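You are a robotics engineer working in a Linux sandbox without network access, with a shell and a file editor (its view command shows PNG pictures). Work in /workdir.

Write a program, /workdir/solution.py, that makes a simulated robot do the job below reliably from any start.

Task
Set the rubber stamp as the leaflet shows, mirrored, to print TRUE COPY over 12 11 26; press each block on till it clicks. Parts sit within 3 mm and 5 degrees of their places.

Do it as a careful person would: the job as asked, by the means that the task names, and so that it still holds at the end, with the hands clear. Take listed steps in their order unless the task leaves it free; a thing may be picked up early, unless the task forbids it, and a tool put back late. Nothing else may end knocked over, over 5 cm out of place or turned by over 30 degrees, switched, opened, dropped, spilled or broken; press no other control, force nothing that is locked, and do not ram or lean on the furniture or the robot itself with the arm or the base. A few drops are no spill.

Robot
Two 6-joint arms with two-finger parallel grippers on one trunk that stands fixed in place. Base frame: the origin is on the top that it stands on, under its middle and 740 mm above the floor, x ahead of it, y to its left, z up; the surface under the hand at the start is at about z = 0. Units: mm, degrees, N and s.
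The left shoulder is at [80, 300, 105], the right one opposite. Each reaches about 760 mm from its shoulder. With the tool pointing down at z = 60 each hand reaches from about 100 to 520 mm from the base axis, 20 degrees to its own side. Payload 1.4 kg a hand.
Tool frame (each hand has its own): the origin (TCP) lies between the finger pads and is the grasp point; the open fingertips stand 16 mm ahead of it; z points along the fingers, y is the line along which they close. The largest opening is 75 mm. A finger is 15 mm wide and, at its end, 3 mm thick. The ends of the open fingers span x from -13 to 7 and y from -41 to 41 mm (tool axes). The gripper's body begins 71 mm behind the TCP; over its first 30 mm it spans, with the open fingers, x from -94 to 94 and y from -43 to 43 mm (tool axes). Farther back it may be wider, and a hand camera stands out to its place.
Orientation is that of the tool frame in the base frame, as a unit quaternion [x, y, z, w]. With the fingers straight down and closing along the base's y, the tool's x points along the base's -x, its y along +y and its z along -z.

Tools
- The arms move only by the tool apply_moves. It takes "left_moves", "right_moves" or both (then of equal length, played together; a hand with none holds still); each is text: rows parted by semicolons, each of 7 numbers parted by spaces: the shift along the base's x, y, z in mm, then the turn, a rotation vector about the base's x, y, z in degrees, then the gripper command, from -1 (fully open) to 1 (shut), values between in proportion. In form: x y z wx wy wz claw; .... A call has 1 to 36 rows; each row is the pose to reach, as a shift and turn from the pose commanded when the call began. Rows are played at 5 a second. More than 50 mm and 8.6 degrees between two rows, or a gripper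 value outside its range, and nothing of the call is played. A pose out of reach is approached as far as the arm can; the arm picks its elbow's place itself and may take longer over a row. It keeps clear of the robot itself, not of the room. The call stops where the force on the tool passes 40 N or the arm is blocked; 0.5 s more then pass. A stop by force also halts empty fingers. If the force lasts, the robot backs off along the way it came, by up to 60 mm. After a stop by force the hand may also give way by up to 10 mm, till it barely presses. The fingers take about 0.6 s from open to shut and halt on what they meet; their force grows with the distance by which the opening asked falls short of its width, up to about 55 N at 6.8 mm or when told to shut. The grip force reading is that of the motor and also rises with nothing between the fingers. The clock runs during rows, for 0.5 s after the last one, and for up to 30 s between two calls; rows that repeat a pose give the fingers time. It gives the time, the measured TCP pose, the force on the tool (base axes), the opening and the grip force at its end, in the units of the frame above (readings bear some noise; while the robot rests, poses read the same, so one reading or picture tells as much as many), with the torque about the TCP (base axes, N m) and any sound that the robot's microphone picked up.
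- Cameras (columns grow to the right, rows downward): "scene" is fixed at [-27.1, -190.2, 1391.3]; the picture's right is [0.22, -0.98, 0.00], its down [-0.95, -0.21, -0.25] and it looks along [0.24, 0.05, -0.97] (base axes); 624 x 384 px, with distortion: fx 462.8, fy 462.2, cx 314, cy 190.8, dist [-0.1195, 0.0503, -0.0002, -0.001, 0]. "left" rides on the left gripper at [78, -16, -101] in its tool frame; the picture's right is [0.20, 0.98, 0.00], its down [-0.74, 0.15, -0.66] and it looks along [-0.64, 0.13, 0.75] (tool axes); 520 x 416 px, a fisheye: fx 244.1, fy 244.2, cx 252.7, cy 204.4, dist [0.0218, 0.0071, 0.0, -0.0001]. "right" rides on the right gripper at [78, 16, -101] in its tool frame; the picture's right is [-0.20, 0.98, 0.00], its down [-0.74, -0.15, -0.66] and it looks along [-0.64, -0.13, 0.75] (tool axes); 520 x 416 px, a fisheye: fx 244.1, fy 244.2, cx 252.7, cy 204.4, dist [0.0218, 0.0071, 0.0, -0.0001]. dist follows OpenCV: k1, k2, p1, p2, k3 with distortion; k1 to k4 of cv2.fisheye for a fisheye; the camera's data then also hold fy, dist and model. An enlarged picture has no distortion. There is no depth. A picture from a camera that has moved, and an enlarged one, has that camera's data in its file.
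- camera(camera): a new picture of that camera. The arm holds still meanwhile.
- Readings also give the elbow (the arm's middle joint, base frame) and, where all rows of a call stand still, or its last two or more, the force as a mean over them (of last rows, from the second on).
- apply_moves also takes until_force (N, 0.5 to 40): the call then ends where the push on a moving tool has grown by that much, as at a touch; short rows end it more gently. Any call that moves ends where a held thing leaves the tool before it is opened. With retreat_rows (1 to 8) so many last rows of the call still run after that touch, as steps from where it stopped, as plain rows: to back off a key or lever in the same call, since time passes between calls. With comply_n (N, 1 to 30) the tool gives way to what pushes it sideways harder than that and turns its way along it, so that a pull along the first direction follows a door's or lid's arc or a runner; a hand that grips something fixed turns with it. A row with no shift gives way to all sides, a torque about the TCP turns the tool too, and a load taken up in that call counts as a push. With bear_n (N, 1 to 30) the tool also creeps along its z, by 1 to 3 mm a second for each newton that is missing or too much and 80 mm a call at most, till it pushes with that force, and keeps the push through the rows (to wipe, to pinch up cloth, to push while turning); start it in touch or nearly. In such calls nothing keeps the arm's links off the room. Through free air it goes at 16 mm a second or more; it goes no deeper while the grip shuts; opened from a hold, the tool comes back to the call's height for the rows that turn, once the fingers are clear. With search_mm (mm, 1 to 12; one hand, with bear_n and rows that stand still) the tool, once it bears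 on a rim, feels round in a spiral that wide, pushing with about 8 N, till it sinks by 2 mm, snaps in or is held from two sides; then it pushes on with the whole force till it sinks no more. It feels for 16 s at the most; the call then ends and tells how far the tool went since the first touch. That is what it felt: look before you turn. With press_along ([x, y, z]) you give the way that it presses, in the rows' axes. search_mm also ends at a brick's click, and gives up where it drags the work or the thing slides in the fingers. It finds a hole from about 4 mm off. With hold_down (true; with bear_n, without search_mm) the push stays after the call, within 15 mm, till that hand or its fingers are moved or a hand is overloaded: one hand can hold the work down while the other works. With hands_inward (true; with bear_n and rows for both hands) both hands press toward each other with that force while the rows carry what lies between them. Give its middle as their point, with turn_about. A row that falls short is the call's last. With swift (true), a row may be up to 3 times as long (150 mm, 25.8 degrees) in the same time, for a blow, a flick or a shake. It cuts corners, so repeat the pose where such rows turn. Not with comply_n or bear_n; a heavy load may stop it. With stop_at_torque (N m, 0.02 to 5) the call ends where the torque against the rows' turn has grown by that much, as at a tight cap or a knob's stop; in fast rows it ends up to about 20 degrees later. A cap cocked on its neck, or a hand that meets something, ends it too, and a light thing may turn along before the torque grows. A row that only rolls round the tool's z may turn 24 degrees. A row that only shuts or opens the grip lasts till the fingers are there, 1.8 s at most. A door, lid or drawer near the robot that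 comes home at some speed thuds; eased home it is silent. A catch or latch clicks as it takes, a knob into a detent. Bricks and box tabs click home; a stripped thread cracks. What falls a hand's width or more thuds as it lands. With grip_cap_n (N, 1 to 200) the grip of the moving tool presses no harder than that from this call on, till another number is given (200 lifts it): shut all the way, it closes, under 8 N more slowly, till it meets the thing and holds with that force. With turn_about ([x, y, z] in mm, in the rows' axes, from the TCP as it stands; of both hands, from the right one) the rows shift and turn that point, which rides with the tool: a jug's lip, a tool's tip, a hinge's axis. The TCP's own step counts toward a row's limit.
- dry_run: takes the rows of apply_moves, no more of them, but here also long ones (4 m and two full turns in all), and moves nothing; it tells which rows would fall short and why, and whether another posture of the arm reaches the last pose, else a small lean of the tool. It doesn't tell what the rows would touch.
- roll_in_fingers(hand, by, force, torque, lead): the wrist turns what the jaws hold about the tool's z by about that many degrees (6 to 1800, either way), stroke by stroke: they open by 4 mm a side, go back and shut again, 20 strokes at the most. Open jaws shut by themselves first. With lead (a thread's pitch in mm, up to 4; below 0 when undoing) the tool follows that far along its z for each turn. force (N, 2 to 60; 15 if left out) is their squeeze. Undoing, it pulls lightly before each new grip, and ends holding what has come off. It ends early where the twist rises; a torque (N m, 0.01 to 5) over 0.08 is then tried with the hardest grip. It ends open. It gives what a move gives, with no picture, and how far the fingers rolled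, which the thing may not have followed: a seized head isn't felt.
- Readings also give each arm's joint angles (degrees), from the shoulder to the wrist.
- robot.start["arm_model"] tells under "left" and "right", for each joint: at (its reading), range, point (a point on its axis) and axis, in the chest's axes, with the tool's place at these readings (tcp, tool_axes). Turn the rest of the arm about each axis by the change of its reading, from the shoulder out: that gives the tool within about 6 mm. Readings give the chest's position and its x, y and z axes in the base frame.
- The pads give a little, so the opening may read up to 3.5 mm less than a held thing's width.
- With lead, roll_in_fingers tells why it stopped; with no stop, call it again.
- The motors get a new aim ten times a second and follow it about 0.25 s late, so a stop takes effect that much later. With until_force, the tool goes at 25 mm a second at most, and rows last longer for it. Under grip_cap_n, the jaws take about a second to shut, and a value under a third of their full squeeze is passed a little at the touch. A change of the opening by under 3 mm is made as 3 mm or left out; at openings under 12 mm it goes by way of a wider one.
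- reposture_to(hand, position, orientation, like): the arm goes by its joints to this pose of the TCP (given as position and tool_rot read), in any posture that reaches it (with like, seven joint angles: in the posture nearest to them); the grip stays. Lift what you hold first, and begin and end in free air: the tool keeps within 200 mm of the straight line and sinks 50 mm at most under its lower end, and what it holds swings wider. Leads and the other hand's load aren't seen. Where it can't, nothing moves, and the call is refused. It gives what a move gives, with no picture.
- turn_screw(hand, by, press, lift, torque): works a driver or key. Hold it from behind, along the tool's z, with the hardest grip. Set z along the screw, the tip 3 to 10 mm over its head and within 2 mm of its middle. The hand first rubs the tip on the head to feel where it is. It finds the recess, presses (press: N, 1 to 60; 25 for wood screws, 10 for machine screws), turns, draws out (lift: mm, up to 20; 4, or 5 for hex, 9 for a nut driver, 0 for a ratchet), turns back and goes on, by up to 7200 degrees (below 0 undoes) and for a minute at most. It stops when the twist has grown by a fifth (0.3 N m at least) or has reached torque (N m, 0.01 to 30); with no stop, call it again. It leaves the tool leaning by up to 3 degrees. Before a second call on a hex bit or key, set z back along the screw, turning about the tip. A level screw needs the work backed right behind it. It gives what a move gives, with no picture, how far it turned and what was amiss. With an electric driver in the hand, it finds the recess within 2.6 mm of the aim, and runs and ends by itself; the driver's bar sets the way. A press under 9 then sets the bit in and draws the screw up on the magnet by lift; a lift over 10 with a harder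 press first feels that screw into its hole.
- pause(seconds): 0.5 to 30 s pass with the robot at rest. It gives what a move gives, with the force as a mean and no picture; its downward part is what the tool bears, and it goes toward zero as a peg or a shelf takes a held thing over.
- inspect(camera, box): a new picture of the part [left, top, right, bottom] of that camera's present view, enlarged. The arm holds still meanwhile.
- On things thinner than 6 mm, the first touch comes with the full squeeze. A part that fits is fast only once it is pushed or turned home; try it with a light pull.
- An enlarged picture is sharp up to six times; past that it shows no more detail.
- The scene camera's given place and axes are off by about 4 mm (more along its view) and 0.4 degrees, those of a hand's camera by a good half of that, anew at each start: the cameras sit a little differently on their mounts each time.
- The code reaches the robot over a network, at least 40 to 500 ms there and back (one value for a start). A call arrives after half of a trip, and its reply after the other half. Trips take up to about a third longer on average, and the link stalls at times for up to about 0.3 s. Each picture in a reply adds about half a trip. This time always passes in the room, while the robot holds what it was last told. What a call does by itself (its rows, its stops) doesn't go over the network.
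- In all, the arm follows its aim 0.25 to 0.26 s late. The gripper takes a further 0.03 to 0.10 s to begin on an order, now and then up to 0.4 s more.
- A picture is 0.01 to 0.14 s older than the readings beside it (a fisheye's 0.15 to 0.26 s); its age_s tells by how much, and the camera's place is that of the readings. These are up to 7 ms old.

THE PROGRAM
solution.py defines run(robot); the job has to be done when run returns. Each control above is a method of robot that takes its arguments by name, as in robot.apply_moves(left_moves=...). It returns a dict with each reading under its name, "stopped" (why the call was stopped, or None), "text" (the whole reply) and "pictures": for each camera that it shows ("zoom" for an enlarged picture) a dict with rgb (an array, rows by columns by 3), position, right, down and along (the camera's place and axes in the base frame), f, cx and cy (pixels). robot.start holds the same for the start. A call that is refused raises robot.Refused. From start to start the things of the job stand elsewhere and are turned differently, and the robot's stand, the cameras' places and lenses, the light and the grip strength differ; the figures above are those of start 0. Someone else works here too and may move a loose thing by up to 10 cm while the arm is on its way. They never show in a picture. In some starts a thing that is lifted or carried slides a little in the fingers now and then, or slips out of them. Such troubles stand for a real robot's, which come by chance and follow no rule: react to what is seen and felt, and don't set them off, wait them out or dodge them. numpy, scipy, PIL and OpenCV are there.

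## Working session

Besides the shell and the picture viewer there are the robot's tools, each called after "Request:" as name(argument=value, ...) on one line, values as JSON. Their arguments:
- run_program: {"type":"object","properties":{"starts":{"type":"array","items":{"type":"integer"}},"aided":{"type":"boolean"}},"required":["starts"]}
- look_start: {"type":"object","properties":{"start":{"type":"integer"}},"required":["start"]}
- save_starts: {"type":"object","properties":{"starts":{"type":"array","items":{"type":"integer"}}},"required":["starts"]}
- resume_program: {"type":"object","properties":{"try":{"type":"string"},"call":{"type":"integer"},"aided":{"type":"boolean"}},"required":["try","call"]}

Start 0 reads:
time: 0.0
left_position: [397.1, 295.2, 114.6]
left_tool_rot: [-0.002, 1.0, -0.003, -0.005]
left_wrist_force: [0.7, 0.3, -0.9]
left_ft_torque: [0.02, 0.0, -0.01]
left_width: 75.1
left_finger_force: 0.1
left_joint angles: [0.5, 25.0, 0.0, 76.5, 79.1, 89.5, 0.7]
left_elbow: [192.0, 298.9, 344.1]
right_position: [397.5, -294.5, 119.3]
right_tool_rot: [0.001, 1.0, 0.006, -0.011]
right_wrist_force: [-0.9, 0.2, 0.1]
right_ft_torque: [0.0, 0.02, 0.0]
right_width: 75.1
right_finger_force: 0.1
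right_joint angles: [0.5, 25.9, 0.0, 74.2, 81.2, 89.3, 0.6]
right_elbow: [195.0, -299.0, 342.1]
chest position: [-0.1, 0.2, 105.1]
chest axes: [[1.0, 0.0, 0.0], [0.0, 1.0, 0.0], [0.0, 0.0, 1.0]]
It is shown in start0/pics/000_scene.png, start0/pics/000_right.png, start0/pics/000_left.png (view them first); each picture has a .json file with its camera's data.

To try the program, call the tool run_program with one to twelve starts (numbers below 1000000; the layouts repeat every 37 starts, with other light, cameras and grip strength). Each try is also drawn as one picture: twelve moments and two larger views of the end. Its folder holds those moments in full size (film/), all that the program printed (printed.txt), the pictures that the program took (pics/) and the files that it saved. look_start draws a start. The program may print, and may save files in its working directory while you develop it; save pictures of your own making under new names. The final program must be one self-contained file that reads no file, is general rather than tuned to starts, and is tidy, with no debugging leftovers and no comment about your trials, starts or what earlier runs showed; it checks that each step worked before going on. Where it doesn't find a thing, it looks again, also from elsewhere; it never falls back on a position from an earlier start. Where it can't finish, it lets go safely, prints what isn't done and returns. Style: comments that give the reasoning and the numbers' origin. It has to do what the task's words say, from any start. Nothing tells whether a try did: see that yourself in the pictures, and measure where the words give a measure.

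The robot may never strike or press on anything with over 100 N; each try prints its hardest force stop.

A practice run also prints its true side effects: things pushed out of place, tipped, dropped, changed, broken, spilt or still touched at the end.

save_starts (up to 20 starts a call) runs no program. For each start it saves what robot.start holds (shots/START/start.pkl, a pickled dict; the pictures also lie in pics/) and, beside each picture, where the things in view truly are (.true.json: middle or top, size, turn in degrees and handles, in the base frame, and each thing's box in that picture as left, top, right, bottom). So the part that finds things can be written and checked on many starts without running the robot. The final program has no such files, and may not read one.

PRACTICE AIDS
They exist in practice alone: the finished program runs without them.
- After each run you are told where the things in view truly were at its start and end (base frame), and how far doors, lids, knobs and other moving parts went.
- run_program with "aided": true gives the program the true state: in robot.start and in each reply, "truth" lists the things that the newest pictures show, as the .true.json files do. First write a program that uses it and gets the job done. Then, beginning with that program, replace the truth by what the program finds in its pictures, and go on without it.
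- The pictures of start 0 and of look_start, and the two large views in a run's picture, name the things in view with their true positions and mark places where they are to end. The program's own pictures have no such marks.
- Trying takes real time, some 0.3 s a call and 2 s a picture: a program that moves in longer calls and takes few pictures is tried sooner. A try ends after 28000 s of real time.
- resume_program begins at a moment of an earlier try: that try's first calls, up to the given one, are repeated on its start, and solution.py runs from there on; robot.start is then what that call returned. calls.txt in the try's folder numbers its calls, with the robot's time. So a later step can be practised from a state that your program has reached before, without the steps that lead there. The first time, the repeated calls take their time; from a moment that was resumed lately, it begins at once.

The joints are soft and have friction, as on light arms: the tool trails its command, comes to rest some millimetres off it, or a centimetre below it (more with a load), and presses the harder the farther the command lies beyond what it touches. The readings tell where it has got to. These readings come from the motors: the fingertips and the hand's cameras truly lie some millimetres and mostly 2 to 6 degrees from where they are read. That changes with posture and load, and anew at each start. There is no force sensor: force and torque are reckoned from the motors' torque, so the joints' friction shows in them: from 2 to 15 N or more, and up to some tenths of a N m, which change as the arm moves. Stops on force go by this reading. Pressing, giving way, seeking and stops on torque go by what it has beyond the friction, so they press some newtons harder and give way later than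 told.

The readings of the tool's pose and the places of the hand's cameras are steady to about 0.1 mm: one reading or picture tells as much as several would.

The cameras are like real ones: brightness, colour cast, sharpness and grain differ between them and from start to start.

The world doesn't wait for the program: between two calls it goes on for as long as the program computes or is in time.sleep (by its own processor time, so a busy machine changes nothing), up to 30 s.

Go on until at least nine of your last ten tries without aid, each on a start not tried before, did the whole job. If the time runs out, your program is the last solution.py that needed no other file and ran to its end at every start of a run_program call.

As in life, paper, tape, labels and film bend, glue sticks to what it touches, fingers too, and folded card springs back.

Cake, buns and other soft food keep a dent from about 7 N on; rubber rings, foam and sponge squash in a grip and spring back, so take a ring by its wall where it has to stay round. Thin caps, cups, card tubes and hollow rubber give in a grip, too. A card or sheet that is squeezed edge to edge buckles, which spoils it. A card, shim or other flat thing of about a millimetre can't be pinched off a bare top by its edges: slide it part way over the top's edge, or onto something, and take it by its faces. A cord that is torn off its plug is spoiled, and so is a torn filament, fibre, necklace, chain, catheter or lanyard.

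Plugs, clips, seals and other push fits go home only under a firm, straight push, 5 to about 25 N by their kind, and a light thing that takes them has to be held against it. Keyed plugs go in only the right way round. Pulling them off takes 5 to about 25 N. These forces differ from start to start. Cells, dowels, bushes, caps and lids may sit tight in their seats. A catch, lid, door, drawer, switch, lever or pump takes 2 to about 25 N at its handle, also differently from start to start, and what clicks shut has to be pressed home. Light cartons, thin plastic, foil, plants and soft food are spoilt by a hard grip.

```bash
cd /workdir; ls -laR . | head -50; cat start0/pics/*.json; nproc; free -g; python3 -c "import cv2, scipy, numpy; print(cv2.__version__, scipy.__version__, numpy.__version__)"
```

```text
.:
total 16
drwxr-xr-x  4 agent agent 4096 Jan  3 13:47 .
drwxr-xr-x 22 root  root  4096 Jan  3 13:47 ..
drwxr-xr-x  2 agent agent 4096 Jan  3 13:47 pics
drwxr-xr-x  3 agent agent 4096 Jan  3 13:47 start0

./pics:
total 8
drwxr-xr-x 2 agent agent 4096 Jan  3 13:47 .
drwxr-xr-x 4 agent agent 4096 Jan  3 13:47 ..

./start0:
total 12
drwxr-xr-x 3 agent agent 4096 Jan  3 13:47 .
drwxr-xr-x 4 agent agent 4096 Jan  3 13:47 ..
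drwxr-xr-x 2 agent agent 4096 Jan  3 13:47 pics

./start0/pics:
total 868
drwxr-xr-x 2 agent agent   4096 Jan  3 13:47 .
drwxr-xr-x 3 agent agent   4096 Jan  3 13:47 ..
-rw-r--r-- 1 agent agent    269 Jan  1  1970 000_left.json
-rw-r--r-- 1 agent agent 233263 Jan  1  1970 000_left.png
-rw-r--r-- 1 agent agent    269 Jan  1  1970 000_right.json
-rw-r--r-- 1 agent agent 287463 Jan  1  1970 000_right.png
-rw-r--r-- 1 agent agent    274 Jan  1  1970 000_scene.json
-rw-r--r-- 1 agent agent 343733 Jan  1  1970 000_scene.png
{"position": [320.1, 280.3, 214.8], "right": [-0.2056, 0.9786, -0.0056], "down": [0.7458, 0.1605, 0.6465], "along": [0.6336, 0.1288, -0.7629], "f": 244.1, "cx": 252.7, "cy": 204.4, "fy": 244.2, "dist": [0.0218, 0.0071, 0.0, -0.0001], "model": "fisheye", "age_s": 0.237}{"position": [322.4, -279.4, 221.0], "right": [0.2056, 0.9786, 0.0064], "down": [0.7535, -0.1625, 0.637], "along": [0.6244, -0.1261, -0.7708], "f": 244.1, "cx": 252.7, "cy": 204.4, "fy": 244.2, "dist": [0.0218, 0.0071, 0.0, -0.0001], "model": "fisheye", "age_s": 0.208}{"position": [-27.1, -190.2, 1391.3], "right": [0.2197, -0.9756, 0.0], "down": [-0.9457, -0.2129, -0.2456], "along": [0.2396, 0.054, -0.9694], "f": 462.8, "cx": 314.0, "cy": 190.8, "fy": 462.2, "dist": [-0.1195, 0.0503, -0.0002, -0.001, 0], "model": "radial", "age_s": 0.11}2
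               total        used        free      shared  buff/cache   available
Mem:               3           0           3           0           0           3
Swap:              0           0           0
4.12.0 1.16.1 2.3.5
```

View /workdir/start0/pics/000_scene.png

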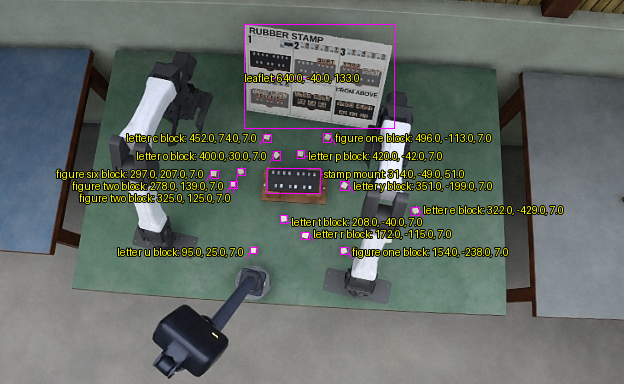

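View /workdir/start0/pics/000_right.png

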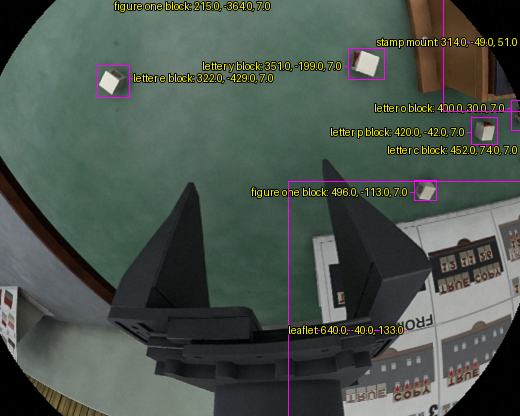

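View /workdir/start0/pics/000_left.png

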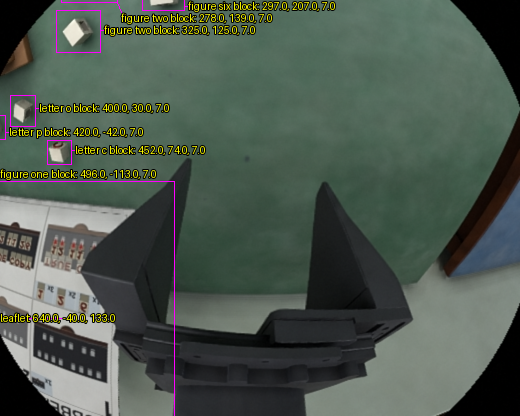

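Request:
save_starts(starts=[0,1,2,3,4,5,6,7,8,9,10,11])

```text
shots/0: start.pkl, pics/000_scene.true.json, pics/000_right.true.json, pics/000_left.true.json
shots/1: start.pkl, pics/000_scene.true.json, pics/000_right.true.json, pics/000_left.true.json
shots/2: start.pkl, pics/000_scene.true.json, pics/000_right.true.json, pics/000_left.true.json
shots/3: start.pkl, pics/000_scene.true.json, pics/000_right.true.json, pics/000_left.true.json
shots/4: start.pkl, pics/000_scene.true.json, pics/000_right.true.json, pics/000_left.true.json
shots/5: start.pkl, pics/000_scene.true.json, pics/000_right.true.json, pics/000_left.true.json
shots/6: start.pkl, pics/000_scene.true.json, pics/000_right.true.json, pics/000_left.true.json
shots/7: start.pkl, pics/000_scene.true.json, pics/000_right.true.json, pics/000_left.true.json
shots/8: start.pkl, pics/000_scene.true.json, pics/000_right.true.json, pics/000_left.true.json
shots/9: start.pkl, pics/000_scene.true.json, pics/000_right.true.json, pics/000_left.true.json
shots/10: start.pkl, pics/000_scene.true.json, pics/000_right.true.json, pics/000_left.true.json
shots/11: start.pkl, pics/000_scene.true.json, pics/000_right.true.json, pics/000_left.true.json
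```

```bash
cd /workdir; ls shots/0 shots/0/pics; cat shots/0/pics/000_scene.true.json; echo; python3 -c "
import pickle
s=pickle.load(open('shots/0/start.pkl','rb'))
for k,v in s.items():
    if k=='pictures':
        for c,p in v.items(): print(c,{a:(b if a!='rgb' else b.shape) for a,b in p.items()})
    else: print(k,v)
"
```

```text
shots/0:
pics
start.pkl

shots/0/pics:
000_left.json
000_left.png
000_left.true.json
000_right.json
000_right.png
000_right.true.json
000_scene.json
000_scene.png
000_scene.true.json
{"time_s": 0.0, "things": [{"name": "letter t block", "centre": [208.0, -40.0, 7.0], "size": [15.0, 18.0, 19.0], "yaw": 112.0, "tilt": 90, "foot_top_z": [0.0, 15.0], "box": [280, 215, 287, 223]}, {"name": "letter r block", "centre": [172.0, -115.0, 7.0], "size": [15.0, 18.0, 19.0], "yaw": 178.0, "tilt": 90, "foot_top_z": [0.0, 15.0], "box": [301, 232, 309, 239]}, {"name": "letter u block", "centre": [95.0, 25.0, 7.0], "size": [15.0, 18.0, 19.0], "yaw": -85.0, "tilt": 90, "foot_top_z": [0.0, 15.0], "box": [250, 247, 257, 253]}, {"name": "letter e block", "centre": [322.0, -429.0, 7.0], "size": [15.0, 18.0, 19.0], "yaw": -53.0, "tilt": 90, "foot_top_z": [0.0, 15.0], "box": [411, 207, 419, 215]}, {"name": "letter c block", "centre": [452.0, 74.0, 7.0], "size": [15.0, 18.0, 19.0], "yaw": 176.0, "tilt": 90, "foot_top_z": [0.0, 15.0], "box": [263, 134, 271, 142]}, {"name": "letter o block", "centre": [400.0, 30.0, 7.0], "size": [15.0, 18.0, 19.0], "yaw": -119.0, "tilt": 90, "foot_top_z": [0.0, 15.0], "box": [273, 151, 280, 160]}, {"name": "letter p block", "centre": [420.0, -42.0, 7.0], "size": [15.0, 18.0, 19.0], "yaw": -179.0, "tilt": 90, "foot_top_z": [0.0, 15.0], "box": [297, 150, 304, 158]}, {"name": "letter y block", "centre": [351.0, -199.0, 7.0], "size":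 [15.0, 18.0, 19.0], "yaw": -111.0, "tilt": 90, "foot_top_z": [0.0, 15.0], "box": [340, 181, 349, 190]}, {"name": "figure one block", "centre": [215.0, -364.0, 7.0], "size": [15.0, 18.0, 19.0], "yaw": 7.0, "tilt": 90, "foot_top_z": [0.0, 15.0]}, {"name": "figure two block", "centre": [278.0, 139.0, 7.0], "size": [15.0, 18.0, 19.0], "yaw": -166.0, "tilt": 90, "foot_top_z": [0.0, 15.0], "box": [230, 181, 237, 188]}, {"name": "figure one block", "centre": [154.0, -238.0, 7.0], "size": [15.0, 18.0, 19.0], "yaw": 32.0, "tilt": 90, "foot_top_z": [0.0, 15.0], "box": [340, 247, 348, 254]}, {"name": "figure one block", "centre": [496.0, -113.0, 7.0], "size": [15.0, 18.0, 19.0], "yaw": 75.0, "tilt": 90, "foot_top_z": [0.0, 15.0], "box": [323, 133, 331, 142]}, {"name": "figure two block", "centre": [325.0, 125.0, 7.0], "size": [15.0, 18.0, 19.0], "yaw": -55.0, "tilt": 90, "foot_top_z": [0.0, 15.0], "box": [237, 168, 245, 175]}, {"name": "figure six block", "centre": [297.0, 207.0, 7.0], "size": [15.0, 18.0, 19.0], "yaw": -173.0, "tilt": 90, "foot_top_z": [0.0, 15.0], "box": [210, 170, 218, 178]}, {"name": "stamp mount", "centre": [314.0, -49.0, 51.0], "size": [152.0, 68.0, 74.0], "yaw": -81.0, "tilt": 0, "foot_top_z": [14.0, 88.0], "box": [267, 168, 320, 193]}, {"name": "leaflet", "centre": [640.0, -40.0, 133.0], "size": [420.0, 193.0, 265.0], "yaw": -87.0, "tilt": 0, "foot_top_z": [0.0, 265.0], "box": [244, 24, 394, 128]}]}
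stopped None
text time: 0.0
left_position: [397.1, 295.2, 114.6]
left_tool_rot: [-0.002, 1.0, -0.003, -0.005]
left_wrist_force: [0.7, 0.3, -0.9]
left_ft_torque: [0.02, 0.0, -0.01]
left_width: 75.1
left_finger_force: 0.1
left_joint angles: [0.5, 25.0, 0.0, 76.5, 79.1, 89.5, 0.7]
left_elbow: [192.0, 298.9, 344.1]
right_position: [397.5, -294.5, 119.3]
right_tool_rot: [0.001, 1.0, 0.006, -0.011]
right_wrist_force: [-0.9, 0.2, 0.1]
right_ft_torque: [0.0, 0.02, 0.0]
right_width: 75.1
right_finger_force: 0.1
right_joint angles: [0.5, 25.9, 0.0, 74.2, 81.2, 89.3, 0.6]
right_elbow: [195.0, -299.0, 342.1]
chest position: [-0.1, 0.2, 105.1]
chest axes: [[1.0, 0.0, 0.0], [0.0, 1.0, 0.0], [0.0, 0.0, 1.0]]
time 0.0
left_position [397.1, 295.2, 114.6]
left_tool_rot [-0.002, 1.0, -0.003, -0.005]
left_wrist_force [0.7, 0.3, -0.9]
left_ft_torque [0.02, 0.0, -0.01]
left_width 75.1
left_finger_force 0.1
left_joint angles [0.5, 25.0, 0.0, 76.5, 79.1, 89.5, 0.7]
left_elbow [192.0, 298.9, 344.1]
right_position [397.5, -294.5, 119.3]
right_tool_rot [0.001, 1.0, 0.006, -0.011]
right_wrist_force [-0.9, 0.2, 0.1]
right_ft_torque [0.0, 0.02, 0.0]
right_width 75.1
right_finger_force 0.1
right_joint angles [0.5, 25.9, 0.0, 74.2, 81.2, 89.3, 0.6]
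right_elbow [195.0, -299.0, 342.1]
chest position [-0.1, 0.2, 105.1]
chest axes [[1.0, 0.0, 0.0], [0.0, 1.0, 0.0], [0.0, 0.0, 1.0]]
scene {'position': array([ -27.1, -190.2, 1391.3]), 'right': array([ 0.2197, -0.9756,  0.    ]), 'down': array([-0.9457, -0.2129, -0.2456]), 'along': array([ 0.2396,  0.054 , -0.9694]), 'f': 462.8, 'cx': 314.0, 'cy': 190.8, 'fy': 462.2, 'dist': array([-0.1195,  0.0503, -0.0002, -0.001 ,  0.    ]), 'model': 'radial', 'age_s': 0.11, 'rgb': (384, 624, 3)}
right {'position': array([ 322.4, -279.4,  221. ]), 'right': array([0.2056, 0.9786, 0.0064]), 'down': array([ 0.7535, -0.1625,  0.637 ]), 'along': array([ 0.6244, -0.1261, -0.7708]), 'f': 244.1, 'cx': 252.7, 'cy': 204.4, 'fy': 244.2, 'dist': array([ 0.0218,  0.0071,  0.    , -0.0001]), 'model': 'fisheye', 'age_s': 0.208, 'rgb': (416, 520, 3)}
left {'position': array([320.1, 280.3, 214.8]), 'right': array([-0.2056,  0.9786, -0.0056]), 'down': array([0.7458, 0.1605, 0.6465]), 'along': array([ 0.6336,  0.1288, -0.7629]), 'f': 244.1, 'cx': 252.7, 'cy': 204.4, 'fy': 244.2, 'dist': array([ 0.0218,  0.0071,  0.    , -0.0001]), 'model': 'fisheye', 'age_s': 0.237, 'rgb': (416, 520, 3)}
arm_model {'left': {'at': [0.51, 25.01, 0.0, 76.49, 79.1, 89.55, 0.69], 'range': [[-148.0, 173.0], [-88.0, 118.0], [0.0, 0.0], [2.0, 175.0], [-88.0, 88.0], [2.0, 178.0], [-118.0, 118.0]], 'point': [[60.0, 300.0, -40.9], [80.0, 299.8, 0.0], [80.0, 299.8, 0.0], [191.6, 298.8, 239.3], [443.6, 296.5, 249.3], [482.4, 296.2, 174.9], [442.5, 296.3, 140.0]], 'axis': [[0.0, 0.0, -1.0], [0.009, 1.0, 0.0], [0.0, 0.0, 0.0], [0.009, 1.0, 0.0], [0.009, 1.0, 0.0], [0.9999, -0.009, -0.0103], [0.0104, 0.0078, 0.9999]], 'slides': [False, False, False, False, False, False, False], 'tcp': [397.1, 295.1, 9.4], 'tool_axes': [[-0.9999, -0.0031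, 0.0104], [-0.0032, 1.0, -0.0078], [-0.0104, -0.0078, -0.9999]]}, 'right': {'at': [0.52, 25.92, 0.0, 74.18, 81.19, 89.31, 0.64], 'range': [[-148.0, 173.0], [-88.0, 118.0], [0.0, 0.0], [2.0, 175.0], [-88.0, 88.0], [2.0, 178.0], [-118.0, 118.0]], 'point': [[60.0, -300.0, -40.9], [80.0, -299.8, 0.0], [80.0, -299.8, 0.0], [195.4, -298.7, 237.5], [447.1, -296.5, 253.6], [484.9, -296.1, 178.7], [444.6, -296.1, 144.3]], 'axis': [[0.0, 0.0, 1.0], [-0.0091, 1.0, 0.0], [0.0, 0.0, 0.0], [-0.0091, 1.0, 0.0], [-0.0091, 1.0, 0.0], [-0.9997, -0.0091, 0.0225], [-0.0226, 0.0118, -0.9997]], 'slides': [False, False, False, False, False, False, False], 'tcp': [397.7, -294.4, 14.3], 'tool_axes': [[-0.9997, 0.002, 0.0226], [0.0023, 0.9999, 0.0118], [-0.0226, 0.0118, -0.9997]]}}
```

```bash
cd /workdir; python3 - <<'E'
import json
for s in range(12):
    d=json.load(open(f'shots/{s}/pics/000_scene.true.json'))
    print('---',s)
    for t in d['things']:
        print(t['name'][:14].ljust(14),t['centre'],t['size'],t['yaw'],t['tilt'],t['foot_top_z'], [k for k in t if k not in('name','centre','size','yaw','tilt','foot_top_z','box')]) if s<3 or 'block' not in t['name'] or t['tilt']!=90 else None
from PIL import Image
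W=Image.new('RGB',(624*3,384*4))
for s in range(12):
    W.paste(Image.open(f'shots/{s}/pics/000_scene.png'),(624*(s%3),384*(s//3)))
W.save('/tmp/m.png')
E
cat > solution.py <<'E'
import pickle, numpy as np
def run(robot):
    r=robot.inspect(camera='scene', box=[240,20,400,130])
    print(r['text'])
    r=robot.inspect(camera='scene', box=[245,25,320,80])
    r=robot.inspect(camera='scene', box=[315,35,395,90])
    r=robot.inspect(camera='scene', box=[245,70,320,125])
    r=robot.inspect(camera='scene', box=[315,75,395,130])
    r=robot.inspect(camera='scene', box=[250,150,340,215])
    print({k:(v if k!='rgb' else v.shape) for k,v in r['pictures']['zoom'].items()})
    r=robot.inspect(camera='right', box=[330,30,410,100])
    print({k:(v if k!='rgb' else v.shape) for k,v in r['pictures']['zoom'].items()})
    r=robot.inspect(camera='right', box=[440,100,520,170])
    r=robot.inspect(camera='left', box=[10,110,90,180])
    r=robot.inspect(camera='left', box=[40,0,120,70])
    print(r['text'])
E
```

```text
--- 0
letter t block [208.0, -40.0, 7.0] [15.0, 18.0, 19.0] 112.0 90 [0.0, 15.0] []
letter r block [172.0, -115.0, 7.0] [15.0, 18.0, 19.0] 178.0 90 [0.0, 15.0] []
letter u block [95.0, 25.0, 7.0] [15.0, 18.0, 19.0] -85.0 90 [0.0, 15.0] []
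letter e block [322.0, -429.0, 7.0] [15.0, 18.0, 19.0] -53.0 90 [0.0, 15.0] []
letter c block [452.0, 74.0, 7.0] [15.0, 18.0, 19.0] 176.0 90 [0.0, 15.0] []
letter o block [400.0, 30.0, 7.0] [15.0, 18.0, 19.0] -119.0 90 [0.0, 15.0] []
letter p block [420.0, -42.0, 7.0] [15.0, 18.0, 19.0] -179.0 90 [0.0, 15.0] []
letter y block [351.0, -199.0, 7.0] [15.0, 18.0, 19.0] -111.0 90 [0.0, 15.0] []
figure one blo [215.0, -364.0, 7.0] [15.0, 18.0, 19.0] 7.0 90 [0.0, 15.0] []
figure two blo [278.0, 139.0, 7.0] [15.0, 18.0, 19.0] -166.0 90 [0.0, 15.0] []
figure one blo [154.0, -238.0, 7.0] [15.0, 18.0, 19.0] 32.0 90 [0.0, 15.0] []
figure one blo [496.0, -113.0, 7.0] [15.0, 18.0, 19.0] 75.0 90 [0.0, 15.0] []
figure two blo [325.0, 125.0, 7.0] [15.0, 18.0, 19.0] -55.0 90 [0.0, 15.0] []
figure six blo [297.0, 207.0, 7.0] [15.0, 18.0, 19.0] -173.0 90 [0.0, 15.0] []
stamp mount    [314.0, -49.0, 51.0] [152.0, 68.0, 74.0] -81.0 0 [14.0, 88.0] []
leaflet        [640.0, -40.0, 133.0] [420.0, 193.0, 265.0] -87.0 0 [0.0, 265.0] []
--- 1
letter t block [433.0, -390.0, 7.0] [15.0, 18.0, 19.0] 158.0 90 [0.0, 15.0] []
letter r block [373.0, -221.0, 7.0] [15.0, 18.0, 19.0] 40.0 90 [0.0, 15.0] []
letter u block [140.0, 121.0, 7.0] [15.0, 18.0, 19.0] -9.0 90 [0.0, 15.0] []
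letter e block [163.0, -78.0, 7.0] [15.0, 18.0, 19.0] 124.0 90 [0.0, 15.0] []
letter c block [191.0, -446.0, 7.0] [15.0, 18.0, 19.0] 54.0 90 [0.0, 15.0] []
letter o block [225.0, 44.0, 7.0] [15.0, 18.0, 19.0] -42.0 90 [0.0, 15.0] []
letter p block [266.0, -316.0, 7.0] [15.0, 18.0, 19.0] 101.0 90 [0.0, 15.0] []
letter y block [323.0, 92.0, 7.0] [15.0, 18.0, 19.0] 45.0 90 [0.0, 15.0] []
figure one blo [440.0, -22.0, 7.0] [15.0, 18.0, 19.0] -138.0 90 [0.0, 15.0] []
figure two blo [208.0, -127.0, 7.0] [15.0, 18.0, 19.0] 171.0 90 [0.0, 15.0] []
figure one blo [421.0, -110.0, 7.0] [15.0, 18.0, 19.0] -99.0 90 [0.0, 15.0] []
figure one blo [288.0, -412.0, 7.0] [15.0, 18.0, 19.0] 56.0 90 [0.0, 15.0] []
figure two blo [313.0, -269.0, 7.0] [15.0, 18.0, 19.0] -105.0 90 [0.0, 15.0] []
figure six blo [380.0, -124.0, 7.0] [15.0, 18.0, 19.0] -151.0 90 [0.0, 15.0] []
leaflet        [593.0, -257.0, 133.0] [420.0, 193.0, 265.0] -90.0 0 [0.0, 265.0] []
stamp mount    [296.0, -129.0, 51.0] [152.0, 68.0, 74.0] -95.0 0 [14.0, 88.0] []
--- 2
letter t block [182.0, -84.0, 7.0] [15.0, 18.0, 19.0] 123.0 90 [0.0, 15.0] []
letter r block [375.0, 62.0, 7.0] [15.0, 18.0, 19.0] 147.0 90 [0.0, 15.0] []
letter u block [248.0, 266.0, 7.0] [15.0, 18.0, 19.0] -135.0 90 [0.0, 15.0] []
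letter e block [424.0, 32.0, 7.0] [15.0, 18.0, 19.0] -179.0 90 [0.0, 15.0] []
letter c block [461.0, -198.0, 7.0] [15.0, 18.0, 19.0] 177.0 90 [0.0, 15.0] []
letter o block [268.0, 102.0, 7.0] [15.0, 18.0, 19.0] 164.0 90 [0.0, 15.0] []
letter p block [368.0, -158.0, 7.0] [15.0, 18.0, 19.0] -47.0 90 [0.0, 15.0] []
letter y block [384.0, -34.0, 7.0] [15.0, 18.0, 19.0] -50.0 90 [0.0, 15.0] []
figure one blo [391.0, -230.0, 7.0] [15.0, 18.0, 19.0] 127.0 90 [0.0, 15.0] []
figure two blo [282.0, -244.0, 7.0] [15.0, 18.0, 19.0] 45.0 90 [0.0, 15.0] []
figure one blo [134.0, -44.0, 7.0] [15.0, 18.0, 19.0] -135.0 90 [0.0, 15.0] []
figure one blo [184.0, -255.0, 7.0] [15.0, 18.0, 19.0] -14.0 90 [0.0, 15.0] []
figure two blo [179.0, -167.0, 7.0] [15.0, 18.0, 19.0] -68.0 90 [0.0, 15.0] []
figure six blo [302.0, 230.0, 7.0] [15.0, 18.0, 19.0] -45.0 90 [0.0, 15.0] []
stamp mount    [272.0, -40.0, 51.0] [152.0, 68.0, 74.0] -82.0 0 [14.0, 88.0] []
leaflet        [579.0, 35.0, 133.0] [420.0, 193.0, 265.0] -75.0 0 [0.0, 265.0] []
--- 3
stamp mount    [326.0, 134.0, 51.0] [152.0, 68.0, 74.0] -97.0 0 [14.0, 88.0] []
leaflet        [619.0, 104.0, 133.0] [420.0, 193.0, 265.0] -104.0 0 [0.0, 265.0] []
--- 4
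stamp mount    [247.0, 24.0, 51.0] [152.0, 68.0, 74.0] -89.0 0 [14.0, 88.0] []
leaflet        [554.0, 17.0, 133.0] [420.0, 193.0, 265.0] -99.0 0 [0.0, 265.0] []
--- 5
stamp mount    [515.0, -71.0, 51.0] [152.0, 68.0, 74.0] -10.0 0 [14.0, 88.0] []
leaflet        [643.0, 223.0, 133.0] [420.0, 193.0, 265.0] -3.0 0 [0.0, 265.0] []
--- 6
leaflet        [589.0, -168.0, 133.0] [420.0, 193.0, 265.0] -98.0 0 [0.0, 265.0] []
stamp mount    [285.0, -29.0, 51.0] [152.0, 68.0, 74.0] -99.0 0 [14.0, 88.0] []
--- 7
stamp mount    [293.0, -11.0, 51.0] [152.0, 68.0, 74.0] -78.0 0 [14.0, 88.0] []
leaflet        [599.0, 30.0, 133.0] [420.0, 193.0, 265.0] -82.0 0 [0.0, 265.0] []
--- 8
stamp mount    [323.0, 92.0, 51.0] [152.0, 68.0, 74.0] -97.0 0 [14.0, 88.0] []
leaflet        [632.0, 45.0, 133.0] [420.0, 193.0, 265.0] -103.0 0 [0.0, 265.0] []
--- 9
stamp mount    [296.0, -143.0, 51.0] [152.0, 68.0, 74.0] -77.0 0 [14.0, 88.0] []
leaflet        [613.0, -18.0, 133.0] [420.0, 193.0, 265.0] -78.0 0 [0.0, 265.0] []
--- 10
leaflet        [517.0, -114.0, 133.0] [420.0, 193.0, 265.0] -110.0 0 [0.0, 265.0] []
stamp mount    [247.0, 39.0, 51.0] [152.0, 68.0, 74.0] -105.0 0 [14.0, 88.0] []
--- 11
stamp mount    [274.0, -73.0, 51.0] [152.0, 68.0, 74.0] -99.0 0 [14.0, 88.0] []
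leaflet        [609.0, -98.0, 133.0] [420.0, 193.0, 265.0] -96.0 0 [0.0, 265.0] []
```

View /tmp/m.png

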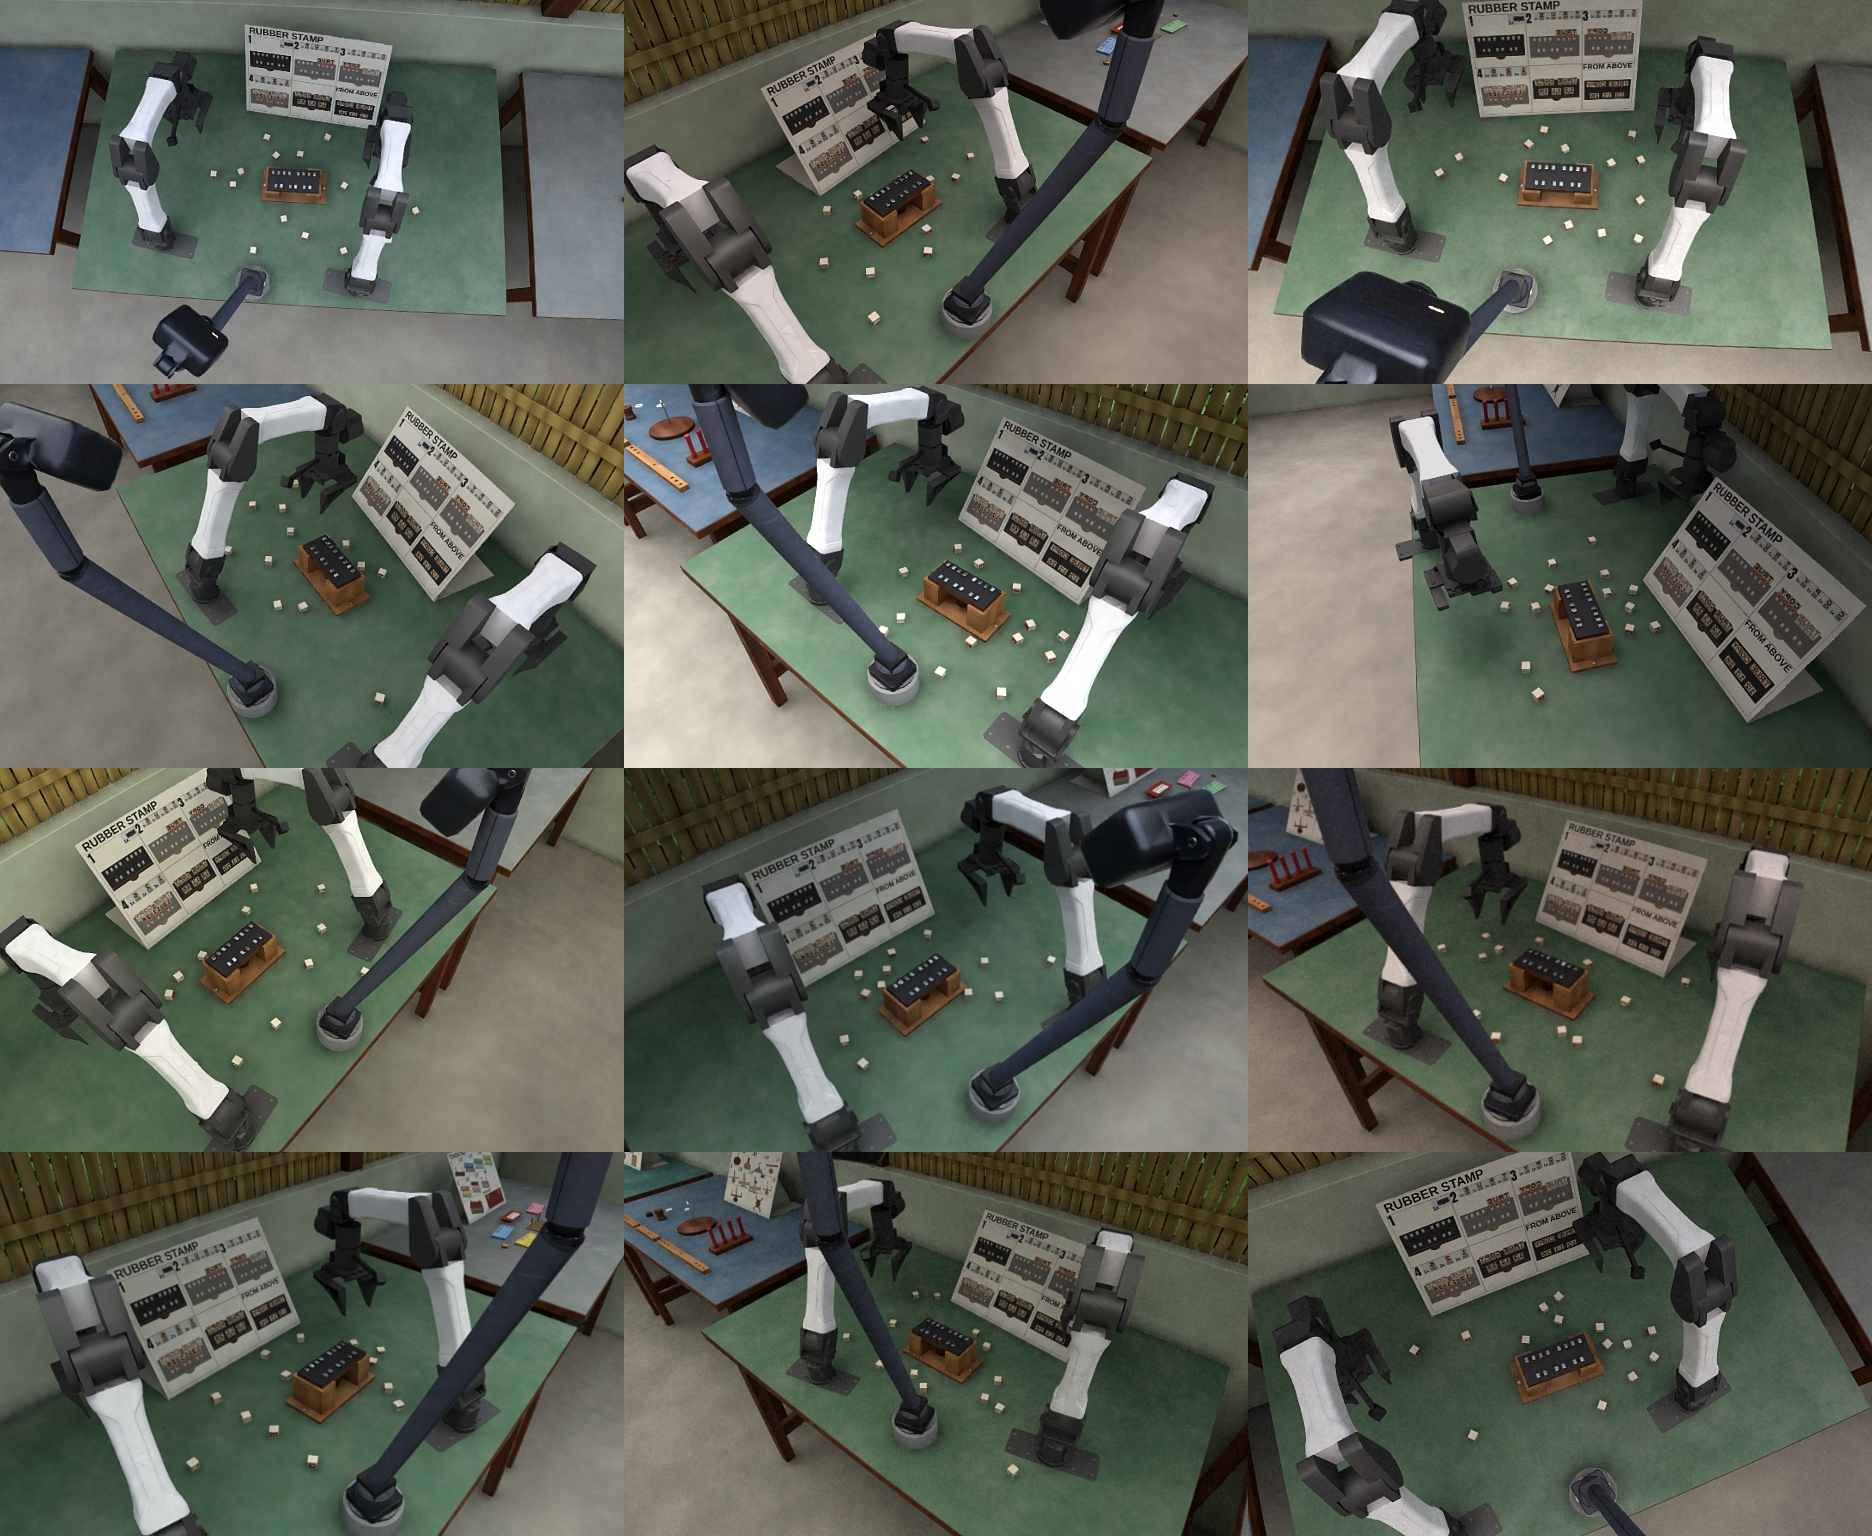

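Request:
run_program(starts=[0], aided=true)

```text
start 0: the program ran to its end; ended at 2 s after 10 calls; force stops 0; side effects: none; picture: runs/002_start0/film.png
truly, at the start (base frame, mm): letter t block middle [208.0, -40.0, 7.0], turned 112.0 degrees; letter r block middle [172.0, -115.0, 7.0], turned 178.0 degrees; letter u block middle [95.0, 25.0, 7.0], turned -85.0 degrees; letter e block middle [322.0, -429.0, 7.0], turned -53.0 degrees; letter c block middle [452.0, 74.0, 7.0], turned 176.0 degrees; letter o block middle [400.0, 30.0, 7.0], turned -119.0 degrees; letter p block middle [420.0, -42.0, 7.0], turned -179.0 degrees; letter y block middle [351.0, -199.0, 7.0], turned -111.0 degrees; figure one block middle [215.0, -364.0, 7.0], turned 7.0 degrees; figure two block middle [278.0, 139.0, 7.0], turned -166.0 degrees; figure one block middle [154.0, -238.0, 7.0], turned 32.0 degrees; figure one block middle [496.0, -113.0, 7.0], turned 75.0 degrees; figure two block middle [325.0, 125.0, 7.0], turned -55.0 degrees; figure six block middle [297.0, 207.0, 7.0], turned -173.0 degrees; stamp mount middle [314.0, -49.0, 51.0], turned -81.0 degrees; leaflet middle [640.0, -40.0, 133.0], turned -87.0 degrees
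truly, at the end (base frame, mm): letter t block middle [208.0, -40.0, 7.0], turned 112.0 degrees; letter r block middle [172.0, -115.0, 7.0], turned 178.0 degrees; letter u block middle [95.0, 25.0, 7.0], turned -85.0 degrees; letter e block middle [322.0, -429.0, 7.0], turned -53.0 degrees; letter c block middle [452.0, 74.0, 7.0], turned 176.0 degrees; letter o block middle [400.0, 30.0, 7.0], turned -119.0 degrees; letter p block middle [420.0, -42.0, 7.0], turned -179.0 degrees; letter y block middle [351.0, -199.0, 7.0], turned -111.0 degrees; figure one block middle [215.0, -364.0, 7.0], turned 7.0 degrees; figure two block middle [278.0, 139.0, 7.0], turned -166.0 degrees; figure one block middle [154.0, -238.0, 7.0], turned 32.0 degrees; figure one block middle [496.0, -113.0, 7.0], turned 75.0 degrees; figure two block middle [325.0, 125.0, 7.0], turned -55.0 degrees; figure six block middle [297.0, 207.0, 7.0], turned -173.0 degrees; stamp mount middle [314.0, -49.0, 51.0], turned -81.0 degrees; leaflet middle [640.0, -40.0, 133.0], turned -87.0 degrees
3.37 times; it has an f, cx and cy of its own
{'position': array([ -27.1, -190.2, 1391.3]), 'right': array([ 0.2197, -0.9756,  0.    ]), 'down': array([-0.9457, -0.2129, -0.2456]), 'along': array([ 0.2396,  0.054 , -0.9694]), 'f': 2709.1, 'cx': 423.3, 'cy': 239.9, 'age_s': 0.109, 'rgb': (382, 624, 3)}
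{'position': array([ 322.4, -279.1,  221. ]), 'right': array([0.2049, 0.9788, 0.0068]), 'down': array([ 0.7534, -0.1622,  0.6372]), 'along': array([ 0.6248, -0.1255, -0.7706]), 'f': 916.2, 'cx': -318.5, 'cy': 939.2, 'age_s': 0.22, 'rgb': (520, 520, 3)}
1.45 times; it has an f, cx and cy of its own
```

```bash
cd /workdir; ls -R runs/002_start0 | head -60; cat runs/002_start0/calls.txt; cat > mont.py <<'E'
import sys
from PIL import Image
def mont(files,out,cols=3,scale=1.0):
    ims=[Image.open(f).convert('RGB') for f in files]
    ims=[i.resize((int(i.width*scale),int(i.height*scale)),Image.LANCZOS) for i in ims]
    w=max(i.width for i in ims);h=max(i.height for i in ims)
    rows=(len(ims)+cols-1)//cols
    W=Image.new('RGB',(w*cols,h*rows))
    for k,i in enumerate(ims): W.paste(i,(w*(k%cols),h*(k//cols)))
    W.save(out)
if __name__=='__main__':
    mont(sys.argv[4:],sys.argv[1],int(sys.argv[2]),float(sys.argv[3]))
E
python3 mont.py /tmp/m.png 2 1.4 $(ls runs/002_start0/pics/*zoom*.png | head -6); python3 mont.py /tmp/m2.png 2 1.4 $(ls runs/002_start0/pics/*zoom*.png | tail -4)
```

```text
runs/002_start0:
calls.txt
film
film.png
pics
printed.txt
solution.py

runs/002_start0/film:
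00_0s.png
01_0s.png
02_0s.png
03_0s.png
04_0s.png
05_0s.png
06_2s.png
07_2s.png
08_2s.png
09_2s.png
10_2s.png
11_2s.png

runs/002_start0/pics:
000_left.json
000_left.png
000_right.json
000_right.png
000_scene.json
000_scene.png
001_zoom.json
001_zoom.png
002_zoom.json
002_zoom.png
003_zoom.json
003_zoom.png
004_zoom.json
004_zoom.png
005_zoom.json
005_zoom.png
006_zoom.json
006_zoom.png
007_zoom.json
007_zoom.png
008_zoom.json
008_zoom.png
009_zoom.json
009_zoom.png
010_zoom.json
010_zoom.png
1 0.1 s inspect
2 0.4 s inspect
3 0.6 s inspect
4 0.7 s inspect
5 0.9 s inspect
6 1.1 s inspect
7 1.3 s inspect
8 1.5 s inspect
9 1.6 s inspect
10 1.8 s inspect
```

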